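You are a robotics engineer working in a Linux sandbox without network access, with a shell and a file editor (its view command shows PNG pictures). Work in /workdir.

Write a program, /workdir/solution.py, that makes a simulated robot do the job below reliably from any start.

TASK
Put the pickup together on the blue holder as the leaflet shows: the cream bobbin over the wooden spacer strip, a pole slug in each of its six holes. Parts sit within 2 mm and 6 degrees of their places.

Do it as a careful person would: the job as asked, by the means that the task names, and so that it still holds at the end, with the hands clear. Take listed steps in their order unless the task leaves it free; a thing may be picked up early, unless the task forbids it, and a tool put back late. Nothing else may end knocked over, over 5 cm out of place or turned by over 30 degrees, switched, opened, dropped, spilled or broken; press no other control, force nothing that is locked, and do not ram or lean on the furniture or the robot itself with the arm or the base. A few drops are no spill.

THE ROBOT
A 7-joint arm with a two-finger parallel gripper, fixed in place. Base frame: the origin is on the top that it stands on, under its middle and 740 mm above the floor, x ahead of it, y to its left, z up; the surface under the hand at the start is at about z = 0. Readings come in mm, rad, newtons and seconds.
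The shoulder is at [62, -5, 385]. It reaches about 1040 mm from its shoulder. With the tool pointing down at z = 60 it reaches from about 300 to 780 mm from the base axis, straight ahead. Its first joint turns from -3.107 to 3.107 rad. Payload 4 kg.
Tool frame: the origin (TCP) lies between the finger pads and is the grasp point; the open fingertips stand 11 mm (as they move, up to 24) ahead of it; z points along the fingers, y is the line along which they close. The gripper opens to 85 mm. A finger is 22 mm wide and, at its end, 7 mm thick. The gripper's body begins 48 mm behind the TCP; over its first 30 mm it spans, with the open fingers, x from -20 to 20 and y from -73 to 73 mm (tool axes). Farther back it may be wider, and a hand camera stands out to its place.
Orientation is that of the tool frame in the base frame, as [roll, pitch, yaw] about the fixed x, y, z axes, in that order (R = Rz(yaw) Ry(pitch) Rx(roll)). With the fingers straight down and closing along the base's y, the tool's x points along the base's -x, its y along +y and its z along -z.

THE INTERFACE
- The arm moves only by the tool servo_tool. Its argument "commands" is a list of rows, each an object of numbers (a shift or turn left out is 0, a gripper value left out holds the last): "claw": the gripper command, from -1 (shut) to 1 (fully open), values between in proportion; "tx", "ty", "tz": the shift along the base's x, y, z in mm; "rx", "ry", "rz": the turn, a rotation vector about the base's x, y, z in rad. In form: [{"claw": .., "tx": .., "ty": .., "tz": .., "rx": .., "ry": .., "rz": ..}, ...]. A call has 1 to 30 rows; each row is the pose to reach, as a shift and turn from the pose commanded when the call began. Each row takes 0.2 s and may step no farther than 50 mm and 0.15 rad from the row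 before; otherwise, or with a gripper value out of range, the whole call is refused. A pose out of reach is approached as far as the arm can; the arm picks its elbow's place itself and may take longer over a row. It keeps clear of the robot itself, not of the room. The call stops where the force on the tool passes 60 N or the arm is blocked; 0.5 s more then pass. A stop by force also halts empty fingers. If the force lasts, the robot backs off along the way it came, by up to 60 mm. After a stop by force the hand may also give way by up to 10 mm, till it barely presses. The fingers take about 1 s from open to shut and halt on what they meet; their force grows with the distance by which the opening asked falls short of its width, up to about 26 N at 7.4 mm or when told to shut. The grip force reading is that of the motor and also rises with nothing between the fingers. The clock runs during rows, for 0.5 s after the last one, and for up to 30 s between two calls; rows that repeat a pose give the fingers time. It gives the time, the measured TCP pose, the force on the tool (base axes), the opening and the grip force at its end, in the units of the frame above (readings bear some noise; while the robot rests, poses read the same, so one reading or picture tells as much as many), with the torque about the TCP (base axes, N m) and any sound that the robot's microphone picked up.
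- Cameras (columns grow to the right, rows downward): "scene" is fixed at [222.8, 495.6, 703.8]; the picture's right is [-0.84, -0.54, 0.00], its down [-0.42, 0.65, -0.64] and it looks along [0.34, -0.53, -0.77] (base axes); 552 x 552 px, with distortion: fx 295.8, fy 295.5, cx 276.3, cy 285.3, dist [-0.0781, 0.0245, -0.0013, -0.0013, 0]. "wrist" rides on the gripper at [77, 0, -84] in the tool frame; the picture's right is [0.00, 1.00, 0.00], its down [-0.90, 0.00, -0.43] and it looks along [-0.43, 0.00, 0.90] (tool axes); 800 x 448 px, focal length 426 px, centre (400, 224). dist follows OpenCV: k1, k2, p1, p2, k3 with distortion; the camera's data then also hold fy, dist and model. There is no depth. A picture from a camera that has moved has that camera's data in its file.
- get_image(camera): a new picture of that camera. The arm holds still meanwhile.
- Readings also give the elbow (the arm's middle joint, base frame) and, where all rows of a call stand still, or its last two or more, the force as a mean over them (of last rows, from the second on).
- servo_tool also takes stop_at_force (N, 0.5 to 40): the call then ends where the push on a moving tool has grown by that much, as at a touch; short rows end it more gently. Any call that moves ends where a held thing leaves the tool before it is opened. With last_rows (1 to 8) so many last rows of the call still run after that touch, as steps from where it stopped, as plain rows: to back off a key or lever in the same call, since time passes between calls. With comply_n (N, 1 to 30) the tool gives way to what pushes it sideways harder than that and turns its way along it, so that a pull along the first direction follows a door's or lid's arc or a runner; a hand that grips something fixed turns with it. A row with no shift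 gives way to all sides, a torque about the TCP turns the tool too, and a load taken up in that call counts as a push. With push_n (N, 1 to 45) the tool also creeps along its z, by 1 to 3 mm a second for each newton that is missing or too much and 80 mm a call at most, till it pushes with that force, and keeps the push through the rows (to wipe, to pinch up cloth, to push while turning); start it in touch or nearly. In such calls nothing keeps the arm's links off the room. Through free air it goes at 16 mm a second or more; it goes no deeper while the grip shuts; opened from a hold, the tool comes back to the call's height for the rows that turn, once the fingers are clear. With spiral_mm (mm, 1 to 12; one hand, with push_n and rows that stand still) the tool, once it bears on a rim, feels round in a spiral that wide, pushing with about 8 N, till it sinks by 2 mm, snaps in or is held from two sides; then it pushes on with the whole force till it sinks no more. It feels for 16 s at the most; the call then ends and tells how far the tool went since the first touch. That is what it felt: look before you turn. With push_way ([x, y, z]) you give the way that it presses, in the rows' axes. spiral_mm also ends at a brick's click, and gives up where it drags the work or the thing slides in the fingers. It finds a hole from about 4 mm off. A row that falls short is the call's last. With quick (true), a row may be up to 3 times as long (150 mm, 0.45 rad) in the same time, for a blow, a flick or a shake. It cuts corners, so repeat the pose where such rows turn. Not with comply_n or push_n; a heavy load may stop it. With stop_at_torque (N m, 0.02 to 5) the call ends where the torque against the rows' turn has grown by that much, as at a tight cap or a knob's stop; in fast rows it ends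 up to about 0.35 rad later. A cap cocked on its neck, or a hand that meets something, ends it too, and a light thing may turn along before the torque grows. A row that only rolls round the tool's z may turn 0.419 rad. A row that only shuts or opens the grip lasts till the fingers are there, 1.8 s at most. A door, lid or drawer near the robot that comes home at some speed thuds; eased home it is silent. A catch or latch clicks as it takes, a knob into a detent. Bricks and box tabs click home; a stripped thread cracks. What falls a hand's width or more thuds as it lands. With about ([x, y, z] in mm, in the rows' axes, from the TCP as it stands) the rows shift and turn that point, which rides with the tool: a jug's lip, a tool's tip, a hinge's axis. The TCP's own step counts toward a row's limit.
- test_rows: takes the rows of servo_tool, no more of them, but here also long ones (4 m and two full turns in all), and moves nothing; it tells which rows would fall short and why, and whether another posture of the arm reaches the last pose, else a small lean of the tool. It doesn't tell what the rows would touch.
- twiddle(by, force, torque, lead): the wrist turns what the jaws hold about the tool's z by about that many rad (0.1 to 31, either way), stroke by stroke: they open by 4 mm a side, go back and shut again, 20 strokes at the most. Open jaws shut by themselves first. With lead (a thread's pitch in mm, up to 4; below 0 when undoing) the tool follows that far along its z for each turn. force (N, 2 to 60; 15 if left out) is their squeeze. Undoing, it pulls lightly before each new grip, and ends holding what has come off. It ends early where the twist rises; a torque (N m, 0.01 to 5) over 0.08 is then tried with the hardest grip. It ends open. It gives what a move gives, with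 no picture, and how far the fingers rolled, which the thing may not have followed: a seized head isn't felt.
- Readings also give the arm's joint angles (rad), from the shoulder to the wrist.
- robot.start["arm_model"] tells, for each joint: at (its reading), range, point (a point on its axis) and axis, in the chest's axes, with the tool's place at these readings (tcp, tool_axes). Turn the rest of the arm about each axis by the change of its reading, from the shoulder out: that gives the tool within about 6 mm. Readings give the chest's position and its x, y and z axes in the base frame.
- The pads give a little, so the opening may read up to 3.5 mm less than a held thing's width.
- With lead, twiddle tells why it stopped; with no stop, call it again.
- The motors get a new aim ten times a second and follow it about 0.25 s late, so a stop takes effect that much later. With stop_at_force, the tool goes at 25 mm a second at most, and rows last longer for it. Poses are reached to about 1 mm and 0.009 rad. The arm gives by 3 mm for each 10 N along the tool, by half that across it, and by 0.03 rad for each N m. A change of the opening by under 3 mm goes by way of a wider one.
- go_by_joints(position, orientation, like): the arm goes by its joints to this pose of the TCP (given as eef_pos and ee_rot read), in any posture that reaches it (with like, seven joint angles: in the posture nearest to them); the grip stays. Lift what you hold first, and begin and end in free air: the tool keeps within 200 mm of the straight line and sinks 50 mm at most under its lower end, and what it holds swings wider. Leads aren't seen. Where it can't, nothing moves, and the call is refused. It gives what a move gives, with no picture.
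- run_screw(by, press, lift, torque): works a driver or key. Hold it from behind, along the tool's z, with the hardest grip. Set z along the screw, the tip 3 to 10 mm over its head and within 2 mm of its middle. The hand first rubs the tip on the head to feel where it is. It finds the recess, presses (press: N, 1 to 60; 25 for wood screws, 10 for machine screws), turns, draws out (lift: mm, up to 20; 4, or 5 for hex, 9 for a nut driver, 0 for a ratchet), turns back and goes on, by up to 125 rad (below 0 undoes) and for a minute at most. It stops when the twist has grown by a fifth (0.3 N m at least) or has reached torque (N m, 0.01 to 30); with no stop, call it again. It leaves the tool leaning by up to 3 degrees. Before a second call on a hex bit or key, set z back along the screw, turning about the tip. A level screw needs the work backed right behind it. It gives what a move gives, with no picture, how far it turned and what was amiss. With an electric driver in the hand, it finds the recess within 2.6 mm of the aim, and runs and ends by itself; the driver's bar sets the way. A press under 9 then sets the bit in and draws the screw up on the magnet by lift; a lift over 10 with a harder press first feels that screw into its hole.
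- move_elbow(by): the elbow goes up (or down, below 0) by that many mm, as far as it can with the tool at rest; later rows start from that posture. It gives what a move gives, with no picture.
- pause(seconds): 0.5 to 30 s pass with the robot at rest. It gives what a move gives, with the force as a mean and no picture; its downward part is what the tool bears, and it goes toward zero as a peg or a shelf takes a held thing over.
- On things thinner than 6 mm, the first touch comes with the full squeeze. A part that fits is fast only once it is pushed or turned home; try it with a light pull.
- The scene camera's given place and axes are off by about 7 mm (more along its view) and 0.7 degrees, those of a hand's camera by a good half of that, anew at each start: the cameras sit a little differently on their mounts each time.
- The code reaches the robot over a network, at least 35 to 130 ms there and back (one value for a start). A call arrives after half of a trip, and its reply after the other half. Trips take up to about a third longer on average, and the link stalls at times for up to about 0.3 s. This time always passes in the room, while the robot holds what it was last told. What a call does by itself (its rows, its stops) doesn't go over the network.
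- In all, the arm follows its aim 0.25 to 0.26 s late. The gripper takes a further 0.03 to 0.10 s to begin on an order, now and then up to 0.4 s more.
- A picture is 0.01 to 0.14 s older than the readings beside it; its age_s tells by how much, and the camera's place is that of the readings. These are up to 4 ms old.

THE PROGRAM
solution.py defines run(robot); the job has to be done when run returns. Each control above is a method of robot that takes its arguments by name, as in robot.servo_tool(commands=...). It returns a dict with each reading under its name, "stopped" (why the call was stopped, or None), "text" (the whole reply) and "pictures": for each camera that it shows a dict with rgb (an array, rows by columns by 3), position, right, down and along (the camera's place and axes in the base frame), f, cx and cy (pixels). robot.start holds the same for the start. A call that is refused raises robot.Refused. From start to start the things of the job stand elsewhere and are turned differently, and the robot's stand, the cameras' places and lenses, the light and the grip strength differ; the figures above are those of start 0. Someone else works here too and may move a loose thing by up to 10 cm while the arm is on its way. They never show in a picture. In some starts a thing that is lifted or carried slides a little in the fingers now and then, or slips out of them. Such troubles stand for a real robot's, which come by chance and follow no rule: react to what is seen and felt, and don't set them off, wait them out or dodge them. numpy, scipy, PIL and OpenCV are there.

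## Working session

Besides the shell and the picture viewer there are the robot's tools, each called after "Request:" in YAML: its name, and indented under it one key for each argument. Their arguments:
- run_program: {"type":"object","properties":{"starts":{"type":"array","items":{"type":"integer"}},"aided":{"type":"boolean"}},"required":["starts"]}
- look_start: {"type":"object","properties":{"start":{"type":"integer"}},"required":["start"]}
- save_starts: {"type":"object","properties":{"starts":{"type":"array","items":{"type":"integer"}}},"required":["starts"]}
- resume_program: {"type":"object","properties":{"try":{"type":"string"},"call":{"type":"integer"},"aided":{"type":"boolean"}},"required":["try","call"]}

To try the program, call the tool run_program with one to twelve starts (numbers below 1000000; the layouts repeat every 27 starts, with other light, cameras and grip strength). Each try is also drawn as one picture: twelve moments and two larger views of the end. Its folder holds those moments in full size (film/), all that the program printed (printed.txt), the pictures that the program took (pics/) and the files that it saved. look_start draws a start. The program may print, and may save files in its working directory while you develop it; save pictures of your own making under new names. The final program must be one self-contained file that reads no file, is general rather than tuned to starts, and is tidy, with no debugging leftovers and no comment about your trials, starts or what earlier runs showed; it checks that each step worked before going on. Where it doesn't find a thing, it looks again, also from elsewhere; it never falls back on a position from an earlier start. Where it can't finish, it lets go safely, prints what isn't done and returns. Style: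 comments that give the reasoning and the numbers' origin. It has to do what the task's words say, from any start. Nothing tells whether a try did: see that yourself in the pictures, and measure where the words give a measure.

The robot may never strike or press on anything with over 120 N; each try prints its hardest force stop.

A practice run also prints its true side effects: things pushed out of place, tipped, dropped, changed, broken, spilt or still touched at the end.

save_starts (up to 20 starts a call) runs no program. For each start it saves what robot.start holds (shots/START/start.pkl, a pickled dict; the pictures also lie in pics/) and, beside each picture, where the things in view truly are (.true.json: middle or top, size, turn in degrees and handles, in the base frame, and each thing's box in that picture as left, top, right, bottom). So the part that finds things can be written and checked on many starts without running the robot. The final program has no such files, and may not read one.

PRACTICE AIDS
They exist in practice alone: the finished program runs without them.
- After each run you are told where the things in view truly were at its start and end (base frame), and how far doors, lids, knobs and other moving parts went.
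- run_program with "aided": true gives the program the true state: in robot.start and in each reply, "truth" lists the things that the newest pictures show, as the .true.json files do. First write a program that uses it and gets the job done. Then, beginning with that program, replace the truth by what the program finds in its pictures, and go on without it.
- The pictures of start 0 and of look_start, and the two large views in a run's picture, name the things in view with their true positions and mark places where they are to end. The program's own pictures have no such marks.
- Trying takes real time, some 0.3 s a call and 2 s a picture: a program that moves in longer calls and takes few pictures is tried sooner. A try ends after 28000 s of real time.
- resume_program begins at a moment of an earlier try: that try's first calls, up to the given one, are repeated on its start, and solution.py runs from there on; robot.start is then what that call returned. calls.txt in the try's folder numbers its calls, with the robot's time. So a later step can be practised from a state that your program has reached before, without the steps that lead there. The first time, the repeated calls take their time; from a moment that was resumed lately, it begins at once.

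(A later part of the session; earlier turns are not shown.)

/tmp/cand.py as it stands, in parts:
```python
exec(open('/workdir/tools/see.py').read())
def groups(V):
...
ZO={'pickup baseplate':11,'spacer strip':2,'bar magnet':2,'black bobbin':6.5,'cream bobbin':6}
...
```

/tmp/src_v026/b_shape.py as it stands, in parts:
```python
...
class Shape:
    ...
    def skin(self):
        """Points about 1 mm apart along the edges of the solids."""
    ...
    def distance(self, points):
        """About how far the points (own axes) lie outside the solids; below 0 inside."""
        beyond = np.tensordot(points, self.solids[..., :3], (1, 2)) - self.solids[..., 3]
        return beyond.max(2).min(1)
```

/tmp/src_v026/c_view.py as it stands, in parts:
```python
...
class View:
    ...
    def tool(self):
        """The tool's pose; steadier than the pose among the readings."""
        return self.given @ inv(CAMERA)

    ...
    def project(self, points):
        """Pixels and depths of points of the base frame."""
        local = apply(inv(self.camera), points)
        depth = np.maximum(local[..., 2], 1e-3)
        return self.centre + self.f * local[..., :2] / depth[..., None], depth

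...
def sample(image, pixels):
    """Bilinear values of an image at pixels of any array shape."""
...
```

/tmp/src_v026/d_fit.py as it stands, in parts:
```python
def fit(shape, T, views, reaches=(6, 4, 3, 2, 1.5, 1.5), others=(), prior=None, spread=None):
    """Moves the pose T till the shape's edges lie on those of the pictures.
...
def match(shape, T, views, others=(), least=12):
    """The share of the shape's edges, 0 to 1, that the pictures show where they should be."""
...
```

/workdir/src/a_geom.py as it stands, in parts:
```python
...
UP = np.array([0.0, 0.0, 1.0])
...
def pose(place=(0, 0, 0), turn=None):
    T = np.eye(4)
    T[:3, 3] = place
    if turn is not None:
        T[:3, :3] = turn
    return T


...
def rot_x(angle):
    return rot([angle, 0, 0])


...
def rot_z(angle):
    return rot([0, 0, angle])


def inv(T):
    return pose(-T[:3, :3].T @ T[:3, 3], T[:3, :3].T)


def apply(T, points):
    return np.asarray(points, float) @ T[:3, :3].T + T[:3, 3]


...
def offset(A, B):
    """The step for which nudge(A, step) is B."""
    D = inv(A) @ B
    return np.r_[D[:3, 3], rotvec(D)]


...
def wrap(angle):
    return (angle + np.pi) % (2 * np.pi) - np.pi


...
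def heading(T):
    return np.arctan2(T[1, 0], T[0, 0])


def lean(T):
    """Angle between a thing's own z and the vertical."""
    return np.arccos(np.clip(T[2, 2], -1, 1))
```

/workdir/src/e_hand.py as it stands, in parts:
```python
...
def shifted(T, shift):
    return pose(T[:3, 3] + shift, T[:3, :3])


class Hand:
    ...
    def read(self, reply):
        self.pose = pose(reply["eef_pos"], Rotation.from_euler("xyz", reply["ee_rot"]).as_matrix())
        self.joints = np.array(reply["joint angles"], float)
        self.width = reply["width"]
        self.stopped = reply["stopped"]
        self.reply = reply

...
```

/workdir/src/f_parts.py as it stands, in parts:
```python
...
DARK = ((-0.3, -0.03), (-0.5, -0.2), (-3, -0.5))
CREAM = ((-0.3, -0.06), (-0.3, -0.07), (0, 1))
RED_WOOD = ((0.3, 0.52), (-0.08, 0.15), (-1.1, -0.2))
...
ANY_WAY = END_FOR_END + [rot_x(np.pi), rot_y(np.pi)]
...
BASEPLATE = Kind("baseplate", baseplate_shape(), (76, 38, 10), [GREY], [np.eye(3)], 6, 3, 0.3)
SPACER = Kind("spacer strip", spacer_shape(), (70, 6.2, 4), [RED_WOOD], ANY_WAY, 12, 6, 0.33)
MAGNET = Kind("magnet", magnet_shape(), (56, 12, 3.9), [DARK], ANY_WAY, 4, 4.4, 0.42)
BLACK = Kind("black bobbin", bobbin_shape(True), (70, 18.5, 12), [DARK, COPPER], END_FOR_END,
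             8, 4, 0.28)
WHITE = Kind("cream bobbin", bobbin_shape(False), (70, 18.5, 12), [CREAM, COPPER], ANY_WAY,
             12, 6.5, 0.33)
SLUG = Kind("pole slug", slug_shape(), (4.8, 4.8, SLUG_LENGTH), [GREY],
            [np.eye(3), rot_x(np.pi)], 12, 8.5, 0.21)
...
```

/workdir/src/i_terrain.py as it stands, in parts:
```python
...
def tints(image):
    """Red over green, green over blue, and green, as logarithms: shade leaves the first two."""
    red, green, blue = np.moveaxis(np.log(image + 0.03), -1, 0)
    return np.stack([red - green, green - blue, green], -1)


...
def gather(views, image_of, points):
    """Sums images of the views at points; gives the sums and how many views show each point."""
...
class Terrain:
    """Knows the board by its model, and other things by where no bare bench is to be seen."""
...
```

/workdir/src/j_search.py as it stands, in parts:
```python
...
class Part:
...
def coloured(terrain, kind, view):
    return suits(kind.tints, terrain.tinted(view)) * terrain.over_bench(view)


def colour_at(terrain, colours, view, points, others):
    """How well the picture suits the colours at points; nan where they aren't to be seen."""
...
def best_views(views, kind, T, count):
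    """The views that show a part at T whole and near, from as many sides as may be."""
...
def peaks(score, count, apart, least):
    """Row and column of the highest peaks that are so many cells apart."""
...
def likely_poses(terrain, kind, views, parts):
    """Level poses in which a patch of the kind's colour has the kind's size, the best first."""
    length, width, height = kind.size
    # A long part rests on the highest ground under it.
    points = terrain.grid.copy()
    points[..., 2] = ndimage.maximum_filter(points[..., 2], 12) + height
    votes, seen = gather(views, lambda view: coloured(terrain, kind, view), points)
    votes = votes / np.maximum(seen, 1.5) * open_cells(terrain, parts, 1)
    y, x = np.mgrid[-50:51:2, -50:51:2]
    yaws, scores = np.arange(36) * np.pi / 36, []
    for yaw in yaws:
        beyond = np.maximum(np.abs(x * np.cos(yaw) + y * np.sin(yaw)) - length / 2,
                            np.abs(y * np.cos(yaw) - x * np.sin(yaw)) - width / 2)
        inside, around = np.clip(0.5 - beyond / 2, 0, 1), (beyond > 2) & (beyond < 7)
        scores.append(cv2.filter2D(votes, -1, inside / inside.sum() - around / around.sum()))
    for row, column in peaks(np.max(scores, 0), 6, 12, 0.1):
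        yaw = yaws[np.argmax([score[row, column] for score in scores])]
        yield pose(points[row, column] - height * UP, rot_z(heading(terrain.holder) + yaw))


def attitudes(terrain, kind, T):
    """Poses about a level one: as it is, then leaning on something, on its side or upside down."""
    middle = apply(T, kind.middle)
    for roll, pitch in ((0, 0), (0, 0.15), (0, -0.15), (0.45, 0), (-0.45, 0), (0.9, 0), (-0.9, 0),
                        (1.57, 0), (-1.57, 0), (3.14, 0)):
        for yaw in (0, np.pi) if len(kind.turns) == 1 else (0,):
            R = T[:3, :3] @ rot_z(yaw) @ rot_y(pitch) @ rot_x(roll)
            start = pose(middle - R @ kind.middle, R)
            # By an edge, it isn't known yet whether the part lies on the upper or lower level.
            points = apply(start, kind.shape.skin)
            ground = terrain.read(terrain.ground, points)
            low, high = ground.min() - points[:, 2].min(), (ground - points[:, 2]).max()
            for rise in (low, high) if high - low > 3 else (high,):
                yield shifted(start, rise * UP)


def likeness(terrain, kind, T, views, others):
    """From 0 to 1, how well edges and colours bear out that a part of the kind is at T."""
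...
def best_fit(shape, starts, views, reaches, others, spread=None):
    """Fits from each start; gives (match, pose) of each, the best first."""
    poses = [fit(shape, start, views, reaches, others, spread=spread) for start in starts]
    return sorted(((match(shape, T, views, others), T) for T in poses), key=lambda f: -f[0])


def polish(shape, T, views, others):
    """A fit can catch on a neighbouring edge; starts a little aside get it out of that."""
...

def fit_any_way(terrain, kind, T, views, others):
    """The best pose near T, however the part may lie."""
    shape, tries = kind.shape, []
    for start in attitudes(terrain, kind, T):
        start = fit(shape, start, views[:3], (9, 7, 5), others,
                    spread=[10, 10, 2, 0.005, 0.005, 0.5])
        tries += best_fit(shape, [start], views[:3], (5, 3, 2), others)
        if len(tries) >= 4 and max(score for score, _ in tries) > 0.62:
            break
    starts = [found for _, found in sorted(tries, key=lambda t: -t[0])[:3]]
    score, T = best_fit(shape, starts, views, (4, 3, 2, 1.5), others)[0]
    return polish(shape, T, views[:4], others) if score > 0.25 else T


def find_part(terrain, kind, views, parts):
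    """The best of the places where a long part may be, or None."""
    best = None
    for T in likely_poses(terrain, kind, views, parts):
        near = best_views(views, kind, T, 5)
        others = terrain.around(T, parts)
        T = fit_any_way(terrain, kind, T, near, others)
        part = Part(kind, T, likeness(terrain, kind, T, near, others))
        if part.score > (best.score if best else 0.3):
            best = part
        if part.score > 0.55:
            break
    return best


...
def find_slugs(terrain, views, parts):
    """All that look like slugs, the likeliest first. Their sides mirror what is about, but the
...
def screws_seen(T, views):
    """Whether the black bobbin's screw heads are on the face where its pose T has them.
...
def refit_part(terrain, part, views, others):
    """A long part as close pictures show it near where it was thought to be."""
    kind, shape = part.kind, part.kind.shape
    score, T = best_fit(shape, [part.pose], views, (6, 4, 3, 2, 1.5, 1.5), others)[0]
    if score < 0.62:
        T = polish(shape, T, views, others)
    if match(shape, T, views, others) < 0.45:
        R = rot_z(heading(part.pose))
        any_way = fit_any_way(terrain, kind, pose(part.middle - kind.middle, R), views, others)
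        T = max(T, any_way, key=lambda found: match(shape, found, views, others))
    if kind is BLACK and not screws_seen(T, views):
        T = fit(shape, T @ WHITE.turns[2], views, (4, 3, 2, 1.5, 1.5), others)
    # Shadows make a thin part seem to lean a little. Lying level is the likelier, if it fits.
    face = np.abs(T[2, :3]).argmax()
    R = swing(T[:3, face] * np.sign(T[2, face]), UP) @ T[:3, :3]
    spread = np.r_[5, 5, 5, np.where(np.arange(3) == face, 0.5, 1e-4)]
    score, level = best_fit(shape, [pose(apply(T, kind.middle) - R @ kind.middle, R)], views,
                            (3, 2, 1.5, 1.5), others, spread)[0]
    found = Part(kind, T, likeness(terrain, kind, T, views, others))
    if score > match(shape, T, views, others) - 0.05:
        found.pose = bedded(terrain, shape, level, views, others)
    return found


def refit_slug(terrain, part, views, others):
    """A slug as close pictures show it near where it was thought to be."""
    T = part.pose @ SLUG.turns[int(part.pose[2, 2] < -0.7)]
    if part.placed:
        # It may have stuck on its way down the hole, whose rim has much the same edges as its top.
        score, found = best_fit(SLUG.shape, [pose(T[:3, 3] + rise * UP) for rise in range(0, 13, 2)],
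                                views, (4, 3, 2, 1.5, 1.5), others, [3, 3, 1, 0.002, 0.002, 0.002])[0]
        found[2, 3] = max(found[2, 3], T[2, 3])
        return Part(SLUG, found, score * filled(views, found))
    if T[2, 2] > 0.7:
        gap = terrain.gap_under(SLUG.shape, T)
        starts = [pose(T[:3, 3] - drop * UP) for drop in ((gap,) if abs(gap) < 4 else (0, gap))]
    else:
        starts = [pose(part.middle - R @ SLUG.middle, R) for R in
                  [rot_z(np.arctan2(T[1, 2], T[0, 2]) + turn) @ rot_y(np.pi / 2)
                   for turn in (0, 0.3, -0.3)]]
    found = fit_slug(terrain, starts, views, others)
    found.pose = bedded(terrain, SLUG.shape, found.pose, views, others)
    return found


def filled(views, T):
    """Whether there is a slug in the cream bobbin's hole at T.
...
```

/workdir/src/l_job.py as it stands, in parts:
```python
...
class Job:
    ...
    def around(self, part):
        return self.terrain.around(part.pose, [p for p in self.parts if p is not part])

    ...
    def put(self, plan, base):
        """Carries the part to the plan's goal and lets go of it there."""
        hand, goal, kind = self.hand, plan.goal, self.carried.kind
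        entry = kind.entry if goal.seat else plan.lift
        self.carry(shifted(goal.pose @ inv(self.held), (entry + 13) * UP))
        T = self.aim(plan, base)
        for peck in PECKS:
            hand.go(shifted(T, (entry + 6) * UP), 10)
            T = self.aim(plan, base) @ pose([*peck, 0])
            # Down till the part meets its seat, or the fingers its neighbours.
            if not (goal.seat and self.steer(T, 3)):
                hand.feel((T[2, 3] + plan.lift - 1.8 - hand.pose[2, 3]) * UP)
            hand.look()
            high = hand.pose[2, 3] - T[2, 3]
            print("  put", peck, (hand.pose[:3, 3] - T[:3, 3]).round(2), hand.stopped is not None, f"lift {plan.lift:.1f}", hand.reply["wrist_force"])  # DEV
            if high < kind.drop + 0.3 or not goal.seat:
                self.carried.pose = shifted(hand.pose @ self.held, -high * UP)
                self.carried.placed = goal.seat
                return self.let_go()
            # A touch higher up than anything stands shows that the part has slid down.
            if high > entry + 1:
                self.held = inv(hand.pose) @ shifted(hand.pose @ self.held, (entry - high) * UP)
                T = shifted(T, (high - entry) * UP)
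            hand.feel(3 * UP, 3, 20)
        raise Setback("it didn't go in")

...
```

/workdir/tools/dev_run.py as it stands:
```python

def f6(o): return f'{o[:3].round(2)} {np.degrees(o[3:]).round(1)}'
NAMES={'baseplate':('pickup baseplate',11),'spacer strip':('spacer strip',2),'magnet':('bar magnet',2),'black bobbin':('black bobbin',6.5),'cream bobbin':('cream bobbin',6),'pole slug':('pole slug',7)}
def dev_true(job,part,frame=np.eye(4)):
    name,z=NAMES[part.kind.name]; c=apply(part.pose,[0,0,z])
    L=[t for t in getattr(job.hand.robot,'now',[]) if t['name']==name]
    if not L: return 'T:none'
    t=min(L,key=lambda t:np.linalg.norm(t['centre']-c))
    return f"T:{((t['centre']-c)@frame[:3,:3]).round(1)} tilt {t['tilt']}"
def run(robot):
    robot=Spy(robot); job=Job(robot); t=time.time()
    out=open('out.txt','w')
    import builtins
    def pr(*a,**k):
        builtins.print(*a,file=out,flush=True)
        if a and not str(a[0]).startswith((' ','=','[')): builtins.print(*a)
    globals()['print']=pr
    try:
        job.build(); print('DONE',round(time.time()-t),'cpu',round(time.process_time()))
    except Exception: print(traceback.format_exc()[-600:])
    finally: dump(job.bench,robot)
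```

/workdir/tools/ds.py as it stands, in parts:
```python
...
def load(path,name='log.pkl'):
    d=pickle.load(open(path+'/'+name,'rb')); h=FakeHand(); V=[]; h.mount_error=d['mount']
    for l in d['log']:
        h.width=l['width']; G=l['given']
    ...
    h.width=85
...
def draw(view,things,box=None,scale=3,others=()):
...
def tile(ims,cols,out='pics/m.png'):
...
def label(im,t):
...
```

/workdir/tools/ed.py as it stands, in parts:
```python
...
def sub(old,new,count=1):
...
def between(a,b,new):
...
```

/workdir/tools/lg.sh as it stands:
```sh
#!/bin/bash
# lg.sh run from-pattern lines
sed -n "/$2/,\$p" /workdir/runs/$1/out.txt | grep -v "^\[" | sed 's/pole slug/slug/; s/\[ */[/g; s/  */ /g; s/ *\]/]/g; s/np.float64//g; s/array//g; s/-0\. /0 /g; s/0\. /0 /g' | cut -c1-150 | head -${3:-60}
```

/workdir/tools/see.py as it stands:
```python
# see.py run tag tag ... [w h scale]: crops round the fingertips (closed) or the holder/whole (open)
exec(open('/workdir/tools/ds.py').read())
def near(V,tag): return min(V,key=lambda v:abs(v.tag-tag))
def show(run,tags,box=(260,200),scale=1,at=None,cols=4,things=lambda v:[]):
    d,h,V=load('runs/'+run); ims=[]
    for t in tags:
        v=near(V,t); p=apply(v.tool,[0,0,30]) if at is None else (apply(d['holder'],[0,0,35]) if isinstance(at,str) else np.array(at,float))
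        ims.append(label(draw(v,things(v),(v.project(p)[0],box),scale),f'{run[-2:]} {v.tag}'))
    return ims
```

View /workdir/pics/m.png

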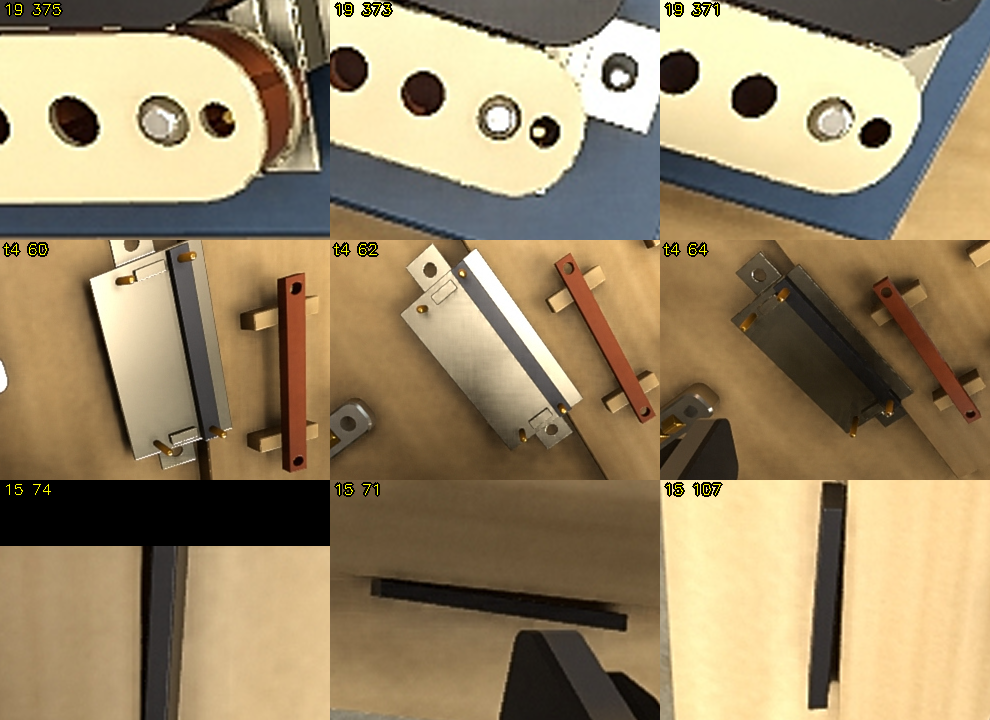

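```bash
cd /workdir; cat > /tmp/a.py <<'E'
__name__='x'
exec(open('/tmp/cand.py').read())
def setup(run):
    d,h,V=load('runs/'+run); H=d['holder']; S=[v for v in V[:26] if v.width>80][:25]; return d,V,H,S,Terrain(H,S)
d,V,H,S,T=setup('027_start4')
tr=[t for t in d['truth'] if t['name']=='pickup baseplate'][0]; print(tr)
T0=pose(np.array(tr['centre'])-11*UP,rot_z(np.radians(tr['yaw'])))
C=[v for v in V if 56<v.tag<=64]
for name,G in (('survey',best_views(S,BASEPLATE,T0,5)),('close',C)):
    o=T.around(T0,[])
    T1=polish(BASEPLATE.shape,fit(BASEPLATE.shape,T0,G,others=o),G,o); print(name,'from truth',offset(T0,T1),match(BASEPLATE.shape,T1,G,o),likeness(T,BASEPLATE,T1,G,o))
for P in list(likely_poses(T,BASEPLATE,S,[]))[:4]:
    print('cand',P[:3,3].round(),np.degrees(heading(P)).round())
    if np.linalg.norm(P[:2,3]-T0[:2,3])<30:
        G=best_views(S,BASEPLATE,P,5); o=T.around(P,[])
        for st in attitudes(T,BASEPLATE,P):
            s1=fit(BASEPLATE.shape,st,G[:3],(9,7,5),o,spread=[10,10,2,.005,.005,.5]); sc,s2=best_fit(BASEPLATE.shape,[s1],G[:3],(5,3,2),o)[0]
            if sc>0.25 or lean(st)<.2 and abs(offset(T0,st)[5])<1: print('   ',offset(T0,st).round(1),offset(T0,s2).round(1),round(sc,2))
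d,V,H,S,T=setup('027_start15')
tr=[t for t in d['truth'] if t['name']=='bar magnet'][0]; print(tr)
for roll in (1.05,-1.05):
    R=rot_z(np.radians(tr['yaw']))@rot_x(roll); T0=pose(tr['centre']-R@MAGNET.middle,R); G=best_views(S,MAGNET,T0,5); o=T.around(T0,[])
    T1=fit(MAGNET.shape,T0,G,others=o); print(offset(T0,T1),match(MAGNET.shape,T1,G,o),likeness(T,MAGNET,T1,G,o))
for P in likely_poses(T,MAGNET,S,[]):
    G=best_views(S,MAGNET,P,5); o=T.around(P,[]); T1=fit_any_way(T,MAGNET,P,G,o)
    print('cand',P[:3,3].round(),np.degrees(heading(P)).round(),apply(T1,MAGNET.middle).round(),np.degrees(lean(T1)).round(),match(MAGNET.shape,T1,G,o),likeness(T,MAGNET,T1,G,o))
E
python3 /tmp/a.py | sed 's/  */ /g'
```

```text
{'name': 'pickup baseplate', 'centre': [484.0, -71.0, 11.0], 'size': [95.0, 38.0, 22.0], 'yaw': 140.0, 'tilt': 2, 'foot_top_z': [-1.0, 23.0]}
survey from truth [ 0.56 -0.79 0. -0.06 -0. -0. ] 0.6784609211854906 0.6562054997015367
close from truth [ 0.85 -0.86 0.22 -0.06 0. -0. ] 0.6646555752018386 0.6060268412984311
cand [486. -68. 9.] 140.0
 [ 0.3 -3.3 0. 0. 0. 0. ] [ 0.5 0. -1.8 0. -0. -0. ] 0.47
 [ 0.3 -3.3 8.6 0. 0. 0. ] [ 0.3 -3.9 5.6 -0.1 0. -0. ] 0.27
 [ 0.3 -3.3 0. -0. -0. -3.1] [ 0.6 -0.7 -0.1 -0. 0.1 3.1] 0.5
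 [ 0.3 -3.3 8.6 -0. -0. -3.1] [ 0.5 -1.1 0.9 -0. 0.2 3.1] 0.43
 [-0.4 -3.3 7.1 -0. 0.1 0. ] [-0.3 -3.5 5.6 -0.1 0.1 0. ] 0.28
 [ 1.1 -3.3 7.1 0. -0.1 0. ] [ 0.6 -2.8 4.3 -0.1 -0.1 -0.1] 0.3
 [ 1.1 -3.3 15.7 0. -0.1 0. ] [ 1.4 -4.1 14.3 -0. -0.1 -0. ] 0.19
 [-0.4 -3.3 7.1 -0.2 -0. -3.1] [ 0.1 -0.8 1.8 0.1 0.1 3.1] 0.36
 [ 0.3 -1.1 3. 0.4 0. 0. ] [ 0.4 -1.6 2.3 0.4 0. 0. ] 0.33
 [ 0.3 -1.1 9.2 0.4 0. 0. ] [ 0.5 -1. 5.6 0.5 -0. 0. ] 0.33
 [ 0.3 -5.5 3. 0. -0.7 -3.1] [ 0.3 -2.4 3.5 0. 0.6 3.1] 0.3
 [ 0.3 -5.5 6.5 0. -0.7 -3.1] [ 0.2 -2.4 4.4 -0. 0.6 3.1] 0.28
 [ 0.3 -5.5 3. -0.4 -0. 0. ] [ 0.5 -4.6 0.4 -0.4 -0. -0. ] 0.32
 [ 0.3 -5.5 6.5 -0.4 -0. 0. ] [ 0.4 -2.4 4.9 -0.3 -0. -0. ] 0.36
 [ 0.3 -1.1 3. -0. 0.7 -3.1] [ 0.5 -0.3 0.4 -0. -0.5 3.1] 0.27
 [0.3 0.6 9.5 0.9 0. 0. ] [ 0.4 -0.6 9.7 0.9 -0. 0. ] 0.25
 [ 0.3 -7.2 9.5 -0.9 -0. 0. ] [ 0.6 -5.1 6.6 -0.9 -0. -0. ] 0.25
 [ 0.3 1.7 21.3 1.6 0. 0. ] [ 0.2 1.4 22.8 1.6 0. -0. ] 0.28
 [ 0.3 -8.3 18.9 -1.6 -0. 0. ] [-0. -8.2 20.5 -1.6 -0. -0. ] 0.31
 [ 0.3 -3.3 21. 3.1 0. 0. ] [ 0.4 0.6 18.3 3.1 -0. 0. ] 0.52
 [ 0.3 -3.3 29.6 3.1 0. 0. ] [ 0.1 -1.1 25.3 3. -0. 0. ] 0.26
 [ 0.3 -3.3 21. 0. -3.1 -0. ] [ 0.4 0.6 18.3 0. 3.1 -0.1] 0.53
 [ 0.3 -3.3 29.6 0. -3.1 -0. ] [ 0.1 -1. 25.4 0. 3.1 -0.3] 0.3
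cand [94. 29. 0.] -80.0
cand [ 615. -137. 0.] -130.0
cand [ 616. -164. 0.] 135.0
{'name': 'bar magnet', 'centre': [519.0, 490.0, 6.0], 'size': [56.0, 12.0, 4.0], 'yaw': -2.0, 'tilt': 60, 'foot_top_z': [0.0, 12.0]}
[ 0.45 -4.45 1.32 -0.85 -0.01 0. ] 0.4562372552676736 0.06661841700846437
[ 0.44 -0.43 0.13 0.03 0. 0.02] 0.7159764027572244 0.3165694840229737
cand [520. 161. 0.] -90.0 [517. 165. 3.] 14.0 0.22394474699707367 0.0
cand [522. 211. 0.] -90.0 [523. 212. 13.] 6.0 0.36407568590624245 0.22255391312784908
cand [304. 309. 9.] -160.0 [306. 307. 18.] 38.0 0.378836333876028 0.2582541183154763
cand [520. 187. 0.] -90.0 [518. 188. 1.] 32.0 0.2445730743683785 0.08936175849925967
cand [326. 319. 9.] -155.0 [323. 321. 3.] 20.0 0.4149957895049155 0.015070104585396225
cand [66. 93. 0.] -90.0 [66. 91. 5.] 25.0 0.20523725156779593 0.11727842946731198
```

```bash
cd /workdir; cat > /tmp/a.py <<'E'
__name__='x'
exec(open('/tmp/cand.py').read())
def setup(run):
    d,h,V=load('runs/'+run); H=d['holder']; S=[v for v in V[:26] if v.width>80][:25]; return d,V,H,S,Terrain(H,S)
d,V,H,S,T=setup('027_start15')
tr=[t for t in d['truth'] if t['name']=='bar magnet'][0]
R=rot_z(np.radians(tr['yaw']))@rot_x(-1.05); T0=pose(tr['centre']-R@MAGNET.middle,R); G=best_views(S,MAGNET,T0,5); o=T.around(T0,[])
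T1=fit(MAGNET.shape,T0,G,others=o); kind=MAGNET
ims=[label(draw(v,[(MAGNET.shape,T1)],(v.project(T1[:3,3])[0],(160,110)),2,o),v.tag) for v in G]
for v in G:
    P=apply(T1, kind.middle + kind.size * np.array([(x, y, z) for x in (0,) for y in (-0.3, 0.3) for z in (0, 0.4)]+[(.62,0,.4),(-.62,0,.4)]))
    print(v.tag,colour_at(T,kind.tints,v,P,o),(tints(sample(v.image,v.project(P)[0]))-T.wood)[[0,1,4]].ravel())
print([ -np.percentile(s.distance(apply(inv(p),apply(T1,kind.shape.skin[::5]))),5) for s,p in o])
points = T.grid.copy(); points[..., 2] = ndimage.maximum_filter(points[..., 2], 12) + 3.9
votes, seen = gather(S, lambda view: coloured(T, kind, view), points); votes/=np.maximum(seen,1.5)
ims.append(cv2.resize(np.dstack([votes*255]*3).astype(np.uint8),(320,220)))
tile(ims,3)
E
python3 /tmp/a.py | sed 's/  */ /g'
```

```text
53 [1. 0.35 0. 0. 0. 0. ] [-0.07 -0.26 -1.27 -0.04 -0.17 -1.03 -0. -0.02 -0.22]
17 [0. 0. 0. 0. 0. 0.] [-0.12 -0.28 -0.24 -0.08 -0.2 -0.26 -0. 0.01 0.27]
46 [1. 0.38 0.96 0. 0. 0. ] [-0.09 -0.26 -1.06 -0.06 -0.18 -0.89 -0. 0. 0.15]
55 [1. 0. 0. 0. 0. 0.] [-0.06 -0.23 -1.18 -0.01 -0.12 -1.32 -0. 0. -0.15]
57 [1. 0. 0. 0. 0. 0.] [-0.05 -0.21 -1.31 -0.06 -0.13 -0.95 0. -0. 0.04]
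[np.float64(-1.4144057155660448), np.float64(-59.845640079984854)]
```

View /workdir/pics/m.png

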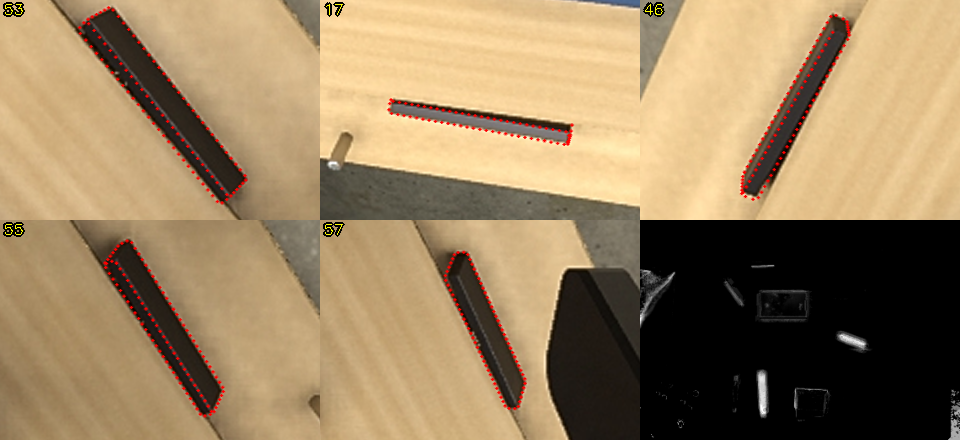

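```bash
cd /workdir; cat > /tmp/e.py <<'E'
import sys; sys.path.insert(0,'/workdir/tools')
from ed import *
sub('CREAM = (','''SHEEN = ((-0.3, -0.04), (-0.5, -0.12), (-3, -0.85))   # a dark face that mirrors the wood a little
SLATE = ((-0.3, -0.07), (-0.5, -0.2), (-0.5, -0.1))   # or the lamp
CREAM = (''')
sub('(56, 12, 3.9), [DARK], ANY_WAY, 4, 4.4, 0.42)','(56, 12, 3.9), [DARK, SHEEN, SLATE], ANY_WAY,\n              4, 4.4, 0.42)')
between('''    yaws, scores = np.arange(36) * np.pi / 36, []''','def attitudes(','''    yaws, scores = np.arange(72) * np.pi / 36, []
    # The second half turn is for the part on its side.
    for yaw in yaws:
        beyond = np.maximum(np.abs(x * np.cos(yaw) + y * np.sin(yaw)) - length / 2,
                            np.abs(y * np.cos(yaw) - x * np.sin(yaw))
                            - (width if yaw < 3.14 else height) / 2)
        inside, around = np.clip(0.5 - beyond / 2, 0, 1), (beyond > 2) & (beyond < 7)
        scores.append(cv2.filter2D(votes, -1, inside / inside.sum() - around / around.sum())
                      * (1 if yaw < 3.14 else 0.7))
    for row, column in peaks(np.max(scores, 0), 8, 14, 0.08):
        yaw = yaws[np.argmax([score[row, column] for score in scores])]
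        yield pose(points[row, column] - height * UP, rot_z(heading(terrain.holder) + yaw))


''')
between('''def fit_any_way(''','def find_part(','''def fit_any_way(terrain, kind, T, views, others):
    """The best pose near T, however the part may lie. The right way up is the likeliest."""
    def merit(found):
        return found[0] - 0.08 * (Part(kind, found[1], 0).tilt > 1.2)

    shape, tries = kind.shape, []
    for start in attitudes(terrain, kind, T):
        start = fit(shape, start, views[:3], (9, 7, 5), others,
                    spread=[10, 10, 2, 0.005, 0.005, 0.5])
        tries += best_fit(shape, [start], views[:3], (5, 3, 2), others)
        if len(tries) >= 4 and max(score for score, _ in tries) > 0.62:
            break
    starts = [found for _, found in sorted(tries, key=merit)[-4:]]
    tries = sorted(best_fit(shape, starts, views, (4, 3, 2, 1.5), others), key=merit)
    if tries[-1][0] > 0.25:
        polished = [polish(shape, T, views[:4], others) for _, T in tries[-2:]]
        tries = [(match(shape, T, views, others), T) for T in polished]
    return max(tries, key=merit)[1]


''')
sub('''    if kind is BLACK and not screws_seen(T, views):''','''    if kind is BASEPLATE:
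        # Only the keeper bar tells its ends apart.
        turned = polish(shape, T @ pose(turn=rot_z(np.pi)), views, others)
        T = max(T, turned, key=lambda found: match(shape, found, views, others))
    if kind is BLACK and not screws_seen(T, views):''')
between('''    if part.placed:
        # It may have stuck''','''    if T[2, 2] > 0.7:
        gap''','''    if part.placed:
        # In its hole it shows hardly more than its top. If it stuck on the way down, its sides show.
        spread = [2, 2, 1, 0.002, 0.002, 0.002]
        score, high = best_fit(SLUG.shape, [pose(T[:3, 3] + rise * UP) for rise in (3, 6, 9, 12)],
                               views, (4, 3, 2, 1.5, 1.5), others, spread)[0]
        print(f"  stuck? {score:.2f}", (high - T)[:3, 3].round(1), filled(views, T))  # DEV
        if score > 0.5 and high[2, 3] > T[2, 3] + 2.5:
            return Part(SLUG, high, score)
        return Part(SLUG, T, float(filled(views, T)))
''')
sub('''                self.carried.pose = shifted(hand.pose @ self.held, -high * UP)
                self.carried.placed = goal.seat
''','''                self.carried.pose = (goal.pose if goal.seat else
                                     shifted(hand.pose @ self.held, -high * UP))
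                self.carried.placed = goal.seat
''')
E
python3 /tmp/e.py; cat > /tmp/stock.py <<'E'
__name__='x'
exec(open('/tmp/cand.py').read())
for run in sys.argv[1:]:
    d,h,V=load('runs/'+run); H=d['holder']; S=[v for v in V[:26] if v.width>80][:25]; T=Terrain(H,S); parts=[]; out=[]; t0=time.time()
    truth=[t for v in V[:26] for t in v.truth]
    for k,n in ((BASEPLATE,'pickup baseplate'),(BLACK,'black bobbin'),(WHITE,'cream bobbin'),(SPACER,'spacer strip'),(MAGNET,'bar magnet')):
        p=find_part(T,k,S,parts)
        if p is None: out.append(k.name[:5]+' NONE'); continue
        parts.append(p); t=[t for t in truth if t['name']==n][0]
        e=np.linalg.norm(apply(p.pose,[0,0,ZO[n]])-t['centre']); dy=np.degrees(wrap(heading(p.pose)-np.radians(t['yaw'])))
        out.append(f"{k.name[:5]} {p.score:.2f}"+(f' ERR{e:.0f}' if e>2.5 else '')+(f" t{np.degrees(p.tilt):.0f}/{t['tilt']}" if t['tilt']>2 or p.tilt>.06 else '')+(' REV' if k is BASEPLATE and abs(dy)>20 else ''))
    sl=find_slugs(T,S,parts)[:8]
    print(run,'|'.join(out),' '.join(f"{p.score:.2f}"+('' if min(np.linalg.norm(t['centre']-p.middle) for t in truth if t['name']=='pole slug')<3 else 'x') for p in sl),round(time.time()-t0),flush=True)
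E
(python3 /tmp/stock.py 027_start{1,3,4,5,8,9,15,19,22} & python3 /tmp/stock.py 025_start{0,6,7,10,11,21,23,26} 024_start{2,12}; wait)
```

```text
025_start0 basep 0.62 t6/6|black 0.55|cream 0.58|space 0.64 t7/0|magne 0.70 t4/0 0.66 0.63 0.58 0.50 0.50 0.44 0.19x 0.15x 31
027_start1 basep 0.55 t4/3|black 0.55|cream 0.65 t12/12|space 0.54|magne 0.56 0.59 0.55 0.49 0.43 0.42 0.18x 50
025_start6 basep 0.59|black 0.63|cream 0.62|space 0.62|magne 0.68 t9/0 0.51 0.48 0.48 0.47 0.44 0.41 23
027_start3 basep 0.71|black 0.70|cream 0.76|space 0.69|magne 0.78 t6/0 0.60 0.58 0.57 0.51 0.47 0.34 23
025_start7 basep 0.62|black 0.61|cream 0.58|space 0.57|magne 0.66 t17/12 0.56 0.46 0.43 0.43 0.38 0.34 21
027_start4 basep 0.65 t4/3|black 0.73 t3/3|cream 0.76|space 0.70|magne 0.79 t12/10 0.64 0.47 0.41 0.33 0.32 22
025_start10 basep 0.65|black 0.67|cream 0.74|space 0.66|magne 0.83 t9/0 0.65 0.56 0.56 0.50 0.45 0.44 22
027_start5 basep 0.68|black 0.69|cream 0.76|space 0.69|magne 0.76 t7/0 0.53 0.52 0.52 0.49 0.49 0.41 21
027_start8 basep 0.57 t34/34|black 0.67|cream 0.66 t36/34|space 0.53 t12/0|magne 0.71 t27/0 0.56 0.55 0.54 0.53 0.52 0.50 0.16x 25
025_start11 basep 0.50|black 0.54|cream 0.39|space 0.57|magne 0.67 t9/0 0.39 0.36 0.33 0.30x 0.17 0.15x 58
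027_start9 basep 0.73|black 0.73|cream 0.71|space 0.75 t3/0|magne 0.77 t13/10 0.69 0.67 0.67 0.65 0.64 23
025_start21 basep 0.71|black 0.75|cream 0.78 t3/0|space 0.81|magne 0.80 t7/0 0.66 0.62 0.58 0.50 0.43 0.42 0.18x 0.17x 22
027_start15 basep 0.74|black 0.73|cream 0.71 t19/18|space 0.83|magne 0.46 t42/60 0.73 0.66 0.63 0.60 0.43 0.41 21
025_start23 basep 0.71 t6/6|black 0.68|cream 0.78|space 0.78|magne 0.81 t6/0 0.61 0.61 0.58 0.52 0.42 0.17x 19
025_start26 basep 0.66|black 0.63|cream 0.70|space 0.59|magne 0.77 t8/0 0.54 0.53 0.50 0.29 20
027_start19 basep 0.74|black 0.74|cream 0.52 t88/90|space 0.83|magne 0.72 t16/17 0.73 0.54 0.45 0.44 0.43 0.23 30
024_start2 basep 0.67|black 0.59|cream 0.69|space 0.63|magne 0.80 t4/0 0.55 0.53 0.47 0.43 0.42 0.26 20
027_start22 basep 0.70|black 0.71 t11/11|cream 0.78|space 0.73|magne 0.78 t3/180 0.73 0.69 0.68 0.55 0.50 0.46 20
024_start12 basep 0.65 t7/6|black 0.75|cream 0.68|space 0.68|magne 0.78 t9/0 0.73x 0.64 0.53 0.47 0.47 0.29 0.16x 19
```

```bash
cd /workdir; F() { grep -v "base 0\|elbow"; }; tools/lg.sh 027_start9 "== magnet" 200 | F | sed '/== black/,$d' | head -48; echo; tools/lg.sh 027_start1 "== magnet" 200 | F | sed '/== black/,$d' | head -34
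```

```text
== magnet call 142 t 208
 refit magnet 0.77>0.85 moved [-0.3 -0.1 0.7] lean 11.7 T:[-0.1 0.4 -0.4] tilt 10
 plan cost 3.83 goal 0.0 w 12.0 open 21.0 tip [1.7 0 6.6] lift 4.3 lean 26
 sighted 0.79 [-0.28 -0.28 0.16] tool off [-7.72 -0.01 -15.13]
 sighted 0.79 [0 -0.16 0.02] tool off [1. -0.08 1.35]
 shut 12.0 [0.2, -0.1, -1.5]
 grip 12.0 for 12.0
 in hand 0.70 [0.31 0.02 0.08] [0 0.1 -0.2] | 0.75 [-0.12 0.03 0.25] [0.6 0.2 -0.3] T:[1. 0.4 -0.] tilt 3
 in hand 0.65 [0.02 -0.01 -0.04] [0 0 0.3] | 0.69 [0.76 0.12 -0.46] [1.1 -0.1 0.3] T:[0.3 0.3 -0.4] tilt 3
 put (0, 0) [0.43 -0.33 5.31] True lift 4.3 [0.0, 0.3, 0.4]
 in hand 0.65 [1.57 0.14 0.27] [0 0.1 -0.1] | 0.72 [0.7 0.21 0.93] [1. -0.1 -0.] T:[0.8 -0.2 -2.3] tilt 3
 put (0, 0) [-0.05 0.35 4.32] True lift 4.3 [0.3, 0.3, 0.8]
== magnet call 186 t 268
 refit magnet 0.85>0.57 moved [-0.3 0 2.6] lean 0.0 T:[-1.8 1.3 -1.2] tilt 3
 miss [0.05 0.13 2.62] [0 0 -0.5]
 drag [1. 0.4 -0.] True
== magnet call 198 t 285
 refit magnet 0.57>0.67 moved [-1.8 -0.3 -1.5] lean 3.5 T:[-0.3 -0.1 0.3] tilt 3
 miss [1.74 -0.52 1.14] [-0.6 -3.4 -0.7]
 drag [1.3 -2.5 0.] True
== magnet call 216 t 332
 refit magnet 0.67>0.60 moved [-0.2 0.3 1.] lean 0.0 T:[-0.4 -0.5 -1.7] tilt 0
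 miss [0.01 0.13 2.13] [0 0 0.]
 plan cost 6.23 goal 0.0 w 12.0 open 21.0 tip [-5. 0 11.] lift 2.3 lean 52
 sighted 0.66 [-0.06 0.08 -0.07] tool off [7.64 -1.21 -4.97]
 sighted 0.71 [-0.1 -0.01 -0.13] tool off [0.3 0.01 0.13]
 shut 0.0 [-1.1, 0.0, -0.2]
 grip 0.0 for 12.0
magnet: the fingers didn't get it
== magnet call 234 t 353
 refit magnet 0.60>0.73 moved [0.3 0 0.3] lean 0.0 T:[-0.3 -0.4 -2.] tilt 0
 miss [-0.07 0.12 2.37] [0 0 -0.1]
 plan cost 6.12 goal 0.0 w 12.0 open 21.0 tip [3.3 0 10.] lift 2.4 lean 45
 sighted 0.67 [-0.01 -0.12 -0.01] tool off [7.22 0.23 -6.64]
 sighted 0.63 [0 -0.02 0.] tool off [-0.27 -0.35 0.15]
 shut 0.0 [0.8, 0.3, 0.7]
 grip 0.0 for 12.0
magnet: the fingers didn't get it
== magnet call 252 t 374
 refit magnet 0.73>0.68 moved [-0.2 -0.1 -0.2] lean 0.0 T:[-0.3 -0.6 -1.7] tilt 0
 miss [0.13 0.2 2.12] [0 0 0.2]
 plan cost 6.86 goal 0.0 w 12.0 open 21.0 tip [20.9 0 11.] lift 2.3 lean 52
 sighted 0.72 [0.23 0.01 0.29] tool off [7.6 0.44 -4.37]
 sighted 0.69 [0.1 -0.03 0.13] tool off [-0.25 0.37 -0.75]
 shut 0.0 [-0.6, -0.3, -0.7]
 grip 0.0 for 12.0
magnet: the fingers didn't get it
== magnet call 270 t 393

== magnet call 274 t 486
 refit magnet 0.56>0.78 moved [0.4 0.1 -0.8] lean 0.0 T:[0 0.6 0.4] tilt 0
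 plan cost 1.60 goal 0.0 w 12.0 open 21.0 tip [0 0 0.9] lift 3.7 lean 0
 sighted 0.25 [0 0 0.] tool off [0.44 -1.32 -11.05]
 sighted 0.23 [0 0 0.] tool off [-0.43 0.06 0.54]
 shut 12.0 [1.0, 0.4, -0.2]
 grip 12.0 for 12.0
 in hand 0.54 [-0.21 0.55 -0.01] [0 0 0.4] | 0.53 [0.14 0.55 -1.04] [-0.1 -1.4 0.3] T:[0 -0.4 0.3] tilt 0
 in hand 0.58 [-0.42 0.13 -0.01] [0 -0.1 -0.1] | 0.59 [-0.28 0.12 -0.24] [-0.2 -0.4 -0.1] T:[-0.4 -0.7 -0.2] tilt 0
 put (0, 0) [-0.23 0.16 3.42] True lift 3.7 [0.6, -0.6, 0.3]
== magnet call 305 t 520
 refit magnet 0.78>0.39 moved [-0.8 -0.2 1.3] lean 2.3 T:[11.6 -0.6 0.1] tilt 4
 search 6 [(([438., 168., 1.]), (0.48))]
 refit magnet 0.48>0.13 moved [-3.9 -0.2 1.1] lean 0.0 T:[45. 223.1 36.] tilt 4
 search 6 [(([484., 395., 40.]), (0.47))]
 refit magnet 0.47>0.62 moved [1.5 -0.9 0.4] lean 0.0 T:[0.2 -1.2 -2.6] tilt 4
 miss [-12.68 0.53 4.] [0 0 -0.2]
 plan cost 1.57 goal 0.0 w 12.0 open 21.0 tip [0 0 0.9] lift 3.7 lean 0
 sighted 0.27 [0 0 0.] tool off [-1.43 -0.09 -9.44]
 sighted 0.34 [0.08 0.34 0.] tool off [0.15 -0.62 -0.48]
 shut 0.0 [0.3, -0.7, 1.1]
 STOP 348 servo_tool stopped in row 2: the held thing left the tool; the commanded pose is now the measured one [482. 397. 70.]
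 grip 0.0 for 12.0
magnet: the fingers didn't get it
== magnet call 349 t 581
 refit magnet 0.62>0.69 moved [-0.6 0.1 -2.6] lean 3.2 T:[-0.3 0.2 0.] tilt 4
 miss [-12.56 -0.04 1.37] [1.3 2.9 0.3]
 plan cost 4.70 goal 0.0 w 12.1 open 21.1 tip [-16.1 0.1 6.6] lift 3.4 lean 25
 sighted 0.36 [-0.55 0.09 0.25] tool off [-4.67 2.45 -10.93]
 sighted 0.28 [0 0 0.] tool off [-0.99 -0.02 -2.82]
magnet: the fingers met something beside it
== magnet call 366 t 596
 refit magnet 0.69>0.72 moved [-0.1 0.1 0.6] lean 5.1 T:[-0.7 0.3 -0.6] tilt 4
 miss [-12.28 0.08 2.] [4.2 2.9 0.]
```

```bash
cd /workdir; cat > /tmp/a.py <<'E'
exec(open('/workdir/tools/see.py').read())
d,h,V=load('runs/027_start1')
for v in V:
    if 284<v.tag<316: print(v.tag,round(v.width,1),v.tool[:3,3].round(1),[(t['centre'],t['yaw'],t['tilt']) for t in v.truth if t['name']=='bar magnet'])
tile(show('027_start1',[292,296,302,308,310,312],(330,240),1,'h'),3)
E
python3 /tmp/a.py; sed -n 296,312p runs/027_start1/calls.txt | cut -c1-150
```

```text
285 21.5 [482.7 479.1  44.9] [([484.0, 480.0, 11.0], -60.0, 0)]
287 21.5 [483.1 479.4  43.7] [([484.0, 480.0, 11.0], -60.0, 0)]
290 21.5 [484.3 479.   33.3] [([484.0, 480.0, 11.0], -60.0, 0)]
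294 12.0 [472.3 395.   76. ] [([473.0, 395.0, 53.0], -180.0, 0)]
296 12.0 [468.3 394.9  69.5] [([469.0, 395.0, 47.0], 180.0, 0)]
298 12.0 [469.5 396.3  67.6] [([470.0, 396.0, 45.0], 180.0, 0)]
300 12.0 [470.3 395.2  67.6] [([471.0, 395.0, 45.0], 180.0, 0)]
303 12.0 [469.6 396.   62.7] [([470.0, 396.0, 40.0], 180.0, 0)]
308 85.0 [428.4 474.2 104.2] [([483.0, 395.0, 38.0], 180.0, 4)]
310 85.0 [422.1 392.5 119.8] [([483.0, 395.0, 38.0], 180.0, 4)]
312 85.0 [435.  349.4 107.5] [([483.0, 395.0, 38.0], 180.0, 4)]
314 85.0 [378.5 426.2 147.3] [([483.0, 395.0, 38.0], 180.0, 4)]
296 513.1 s get_image
297 514.0 s servo_tool
298 514.0 s get_image
299 514.8 s servo_tool
300 514.9 s get_image
301 515.6 s servo_tool
302 517.1 s servo_tool
303 517.2 s get_image
304 518.1 s servo_tool
305 519.5 s servo_tool
306 521.1 s servo_tool
307 522.2 s servo_tool
308 522.3 s get_image
309 524.1 s servo_tool
310 524.2 s get_image
311 526.1 s servo_tool
312 526.2 s get_image
```

View /workdir/pics/m.png

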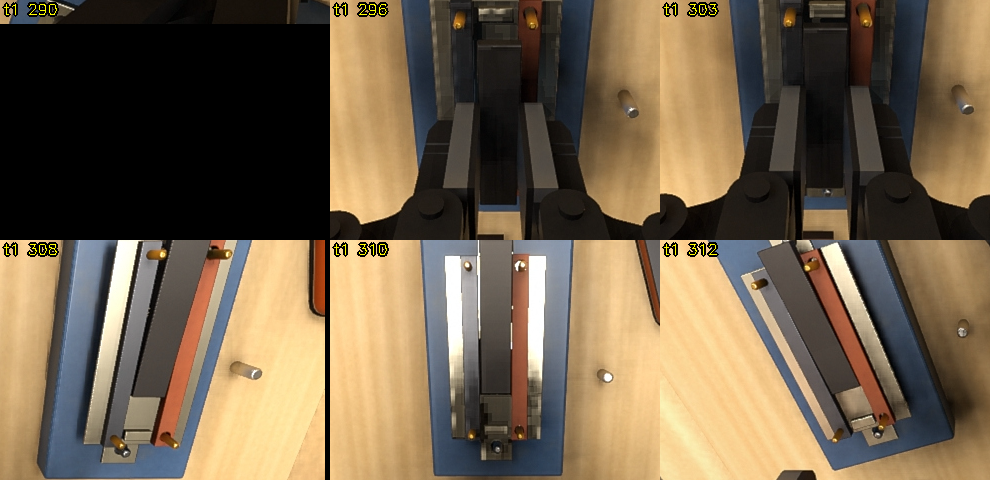

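```bash
cd /workdir; F() { grep -v "elbow" | sed 's/ lift [0-9.]* \[.*//; s/ | .* T:/ T:/; s/tool off/off/'; }; tools/lg.sh 027_start8 "== baseplate" 300 | F | sed '/== spacer/,$d' | grep -v "base 0" | head -34; echo; tools/lg.sh 027_start8 "== slug" 900 | F | grep -v "base 0\|in hand\|sighted\|shut\|grip\|put (.*[47],\|put (0, -*0.7" | head -42
```

```text
== baseplate call 58 t 72
 refit baseplate 0.54>0.65 moved [1. 0.8 0.4] lean 35.1 T:[0 -0.4 0.2] tilt 34
 plan cost 3.90 goal 0.0 w 70.2 open 79.2 tip [0 -16.1 12.6] lift 0.0 lean 16
 sighted 0.67 [0.29 0.18 0.08] off [8.26 -0.52 -29.41]
 sighted 0.66 [0.07 -0.32 0.02] off [-0.35 0.03 0.22]
 shut 70.7 [1.3, -0.5, -0.3]
 grip 70.7 for 70.2
 in hand 0.71 [0.98 -0.19 -0.02] [-0.1 0.1 -0.2] T:[-0.6 0.9 -0.8] tilt 2
 in hand 0.71 [0.04 -0.02 0.] [-0.1 0.1 -0.1] T:[-0.1 0.5 -0.1] tilt 1
 put (0, 0) [0.6 -0.13 6.88] True
 in hand 0.71 [0 -0.02 0.] [-0.1 0.1 -0.] T:[-0.7 0.6 0.2] tilt 1
 put (0, 0) [0.43 0.04 7.01] True
 in hand 0.70 [-0.07 -0.15 0.26] [-0.2 0 0.] T:[-0.2 1.2 -0.4] tilt 1
 put (0.7, 0) [0.38 0 5.43] True
 in hand 0.71 [0.04 0 0.2] [-0.1 0 -0.] T:[-0.7 1.1 -0.8] tilt 1
 put (-0.7, 0) [0.02 0.14 6.92] True
 in hand 0.72 [0.02 0 0.15] [-0.1 0 -0.] T:[-0.8 1. -0.8] tilt 1
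 put (0, 0.7) [0.37 0.33 6.44] True
 in hand 0.73 [0.02 0.01 0.12] [-0.1 0.1 -0.] T:[-0.6 1.3 -0.7] tilt 1
 put (0, -0.7) [0.56 -0.16 6.53] True
 in hand 0.72 [-0.02 0 0.08] [-0.1 0.1 -0.] T:[-0.5 0.6 -0.8] tilt 1
 put (1.4, 0) [0.45 0.34 5.76] True
 in hand 0.73 [0.01 0 0.05] [-0.1 0.1 -0.] T:[-0.6 0.5 -0.5] tilt 1
 put (-1.4, 0) [-0.47 0.08 7.95] True
baseplate: it didn't go in
== baseplate call 162 t 184
 refit baseplate 0.65>0.50 moved [0.1 -0.9 1.5] lean 34.6 T:[1.1 -0.8 1.] tilt 34
 plan cost 5.31 goal 0.0 w 70.2 open 79.2 tip [0 -19.2 15.1] lift 0.0 lean 16
 sighted 0.54 [-0.58 0.18 -0.17] off [10.13 0.9 -29.55]
 sighted 0.60 [-0.16 -0.12 -0.05] off [-1.29 -0.54 0.05]
 shut 70.8 [-0.2, -0.1, 2.1]
 grip 70.8 for 70.2
 in hand 0.74 [0.85 -0.19 -0.09] [-0.1 0 -0.] T:[-0.3 0.7 -0.] tilt 1
 in hand 0.75 [0.17 -0.03 0.] [-0.1 -0.1 -0.] T:[-0.6 1.2 -0.9] tilt 1
```

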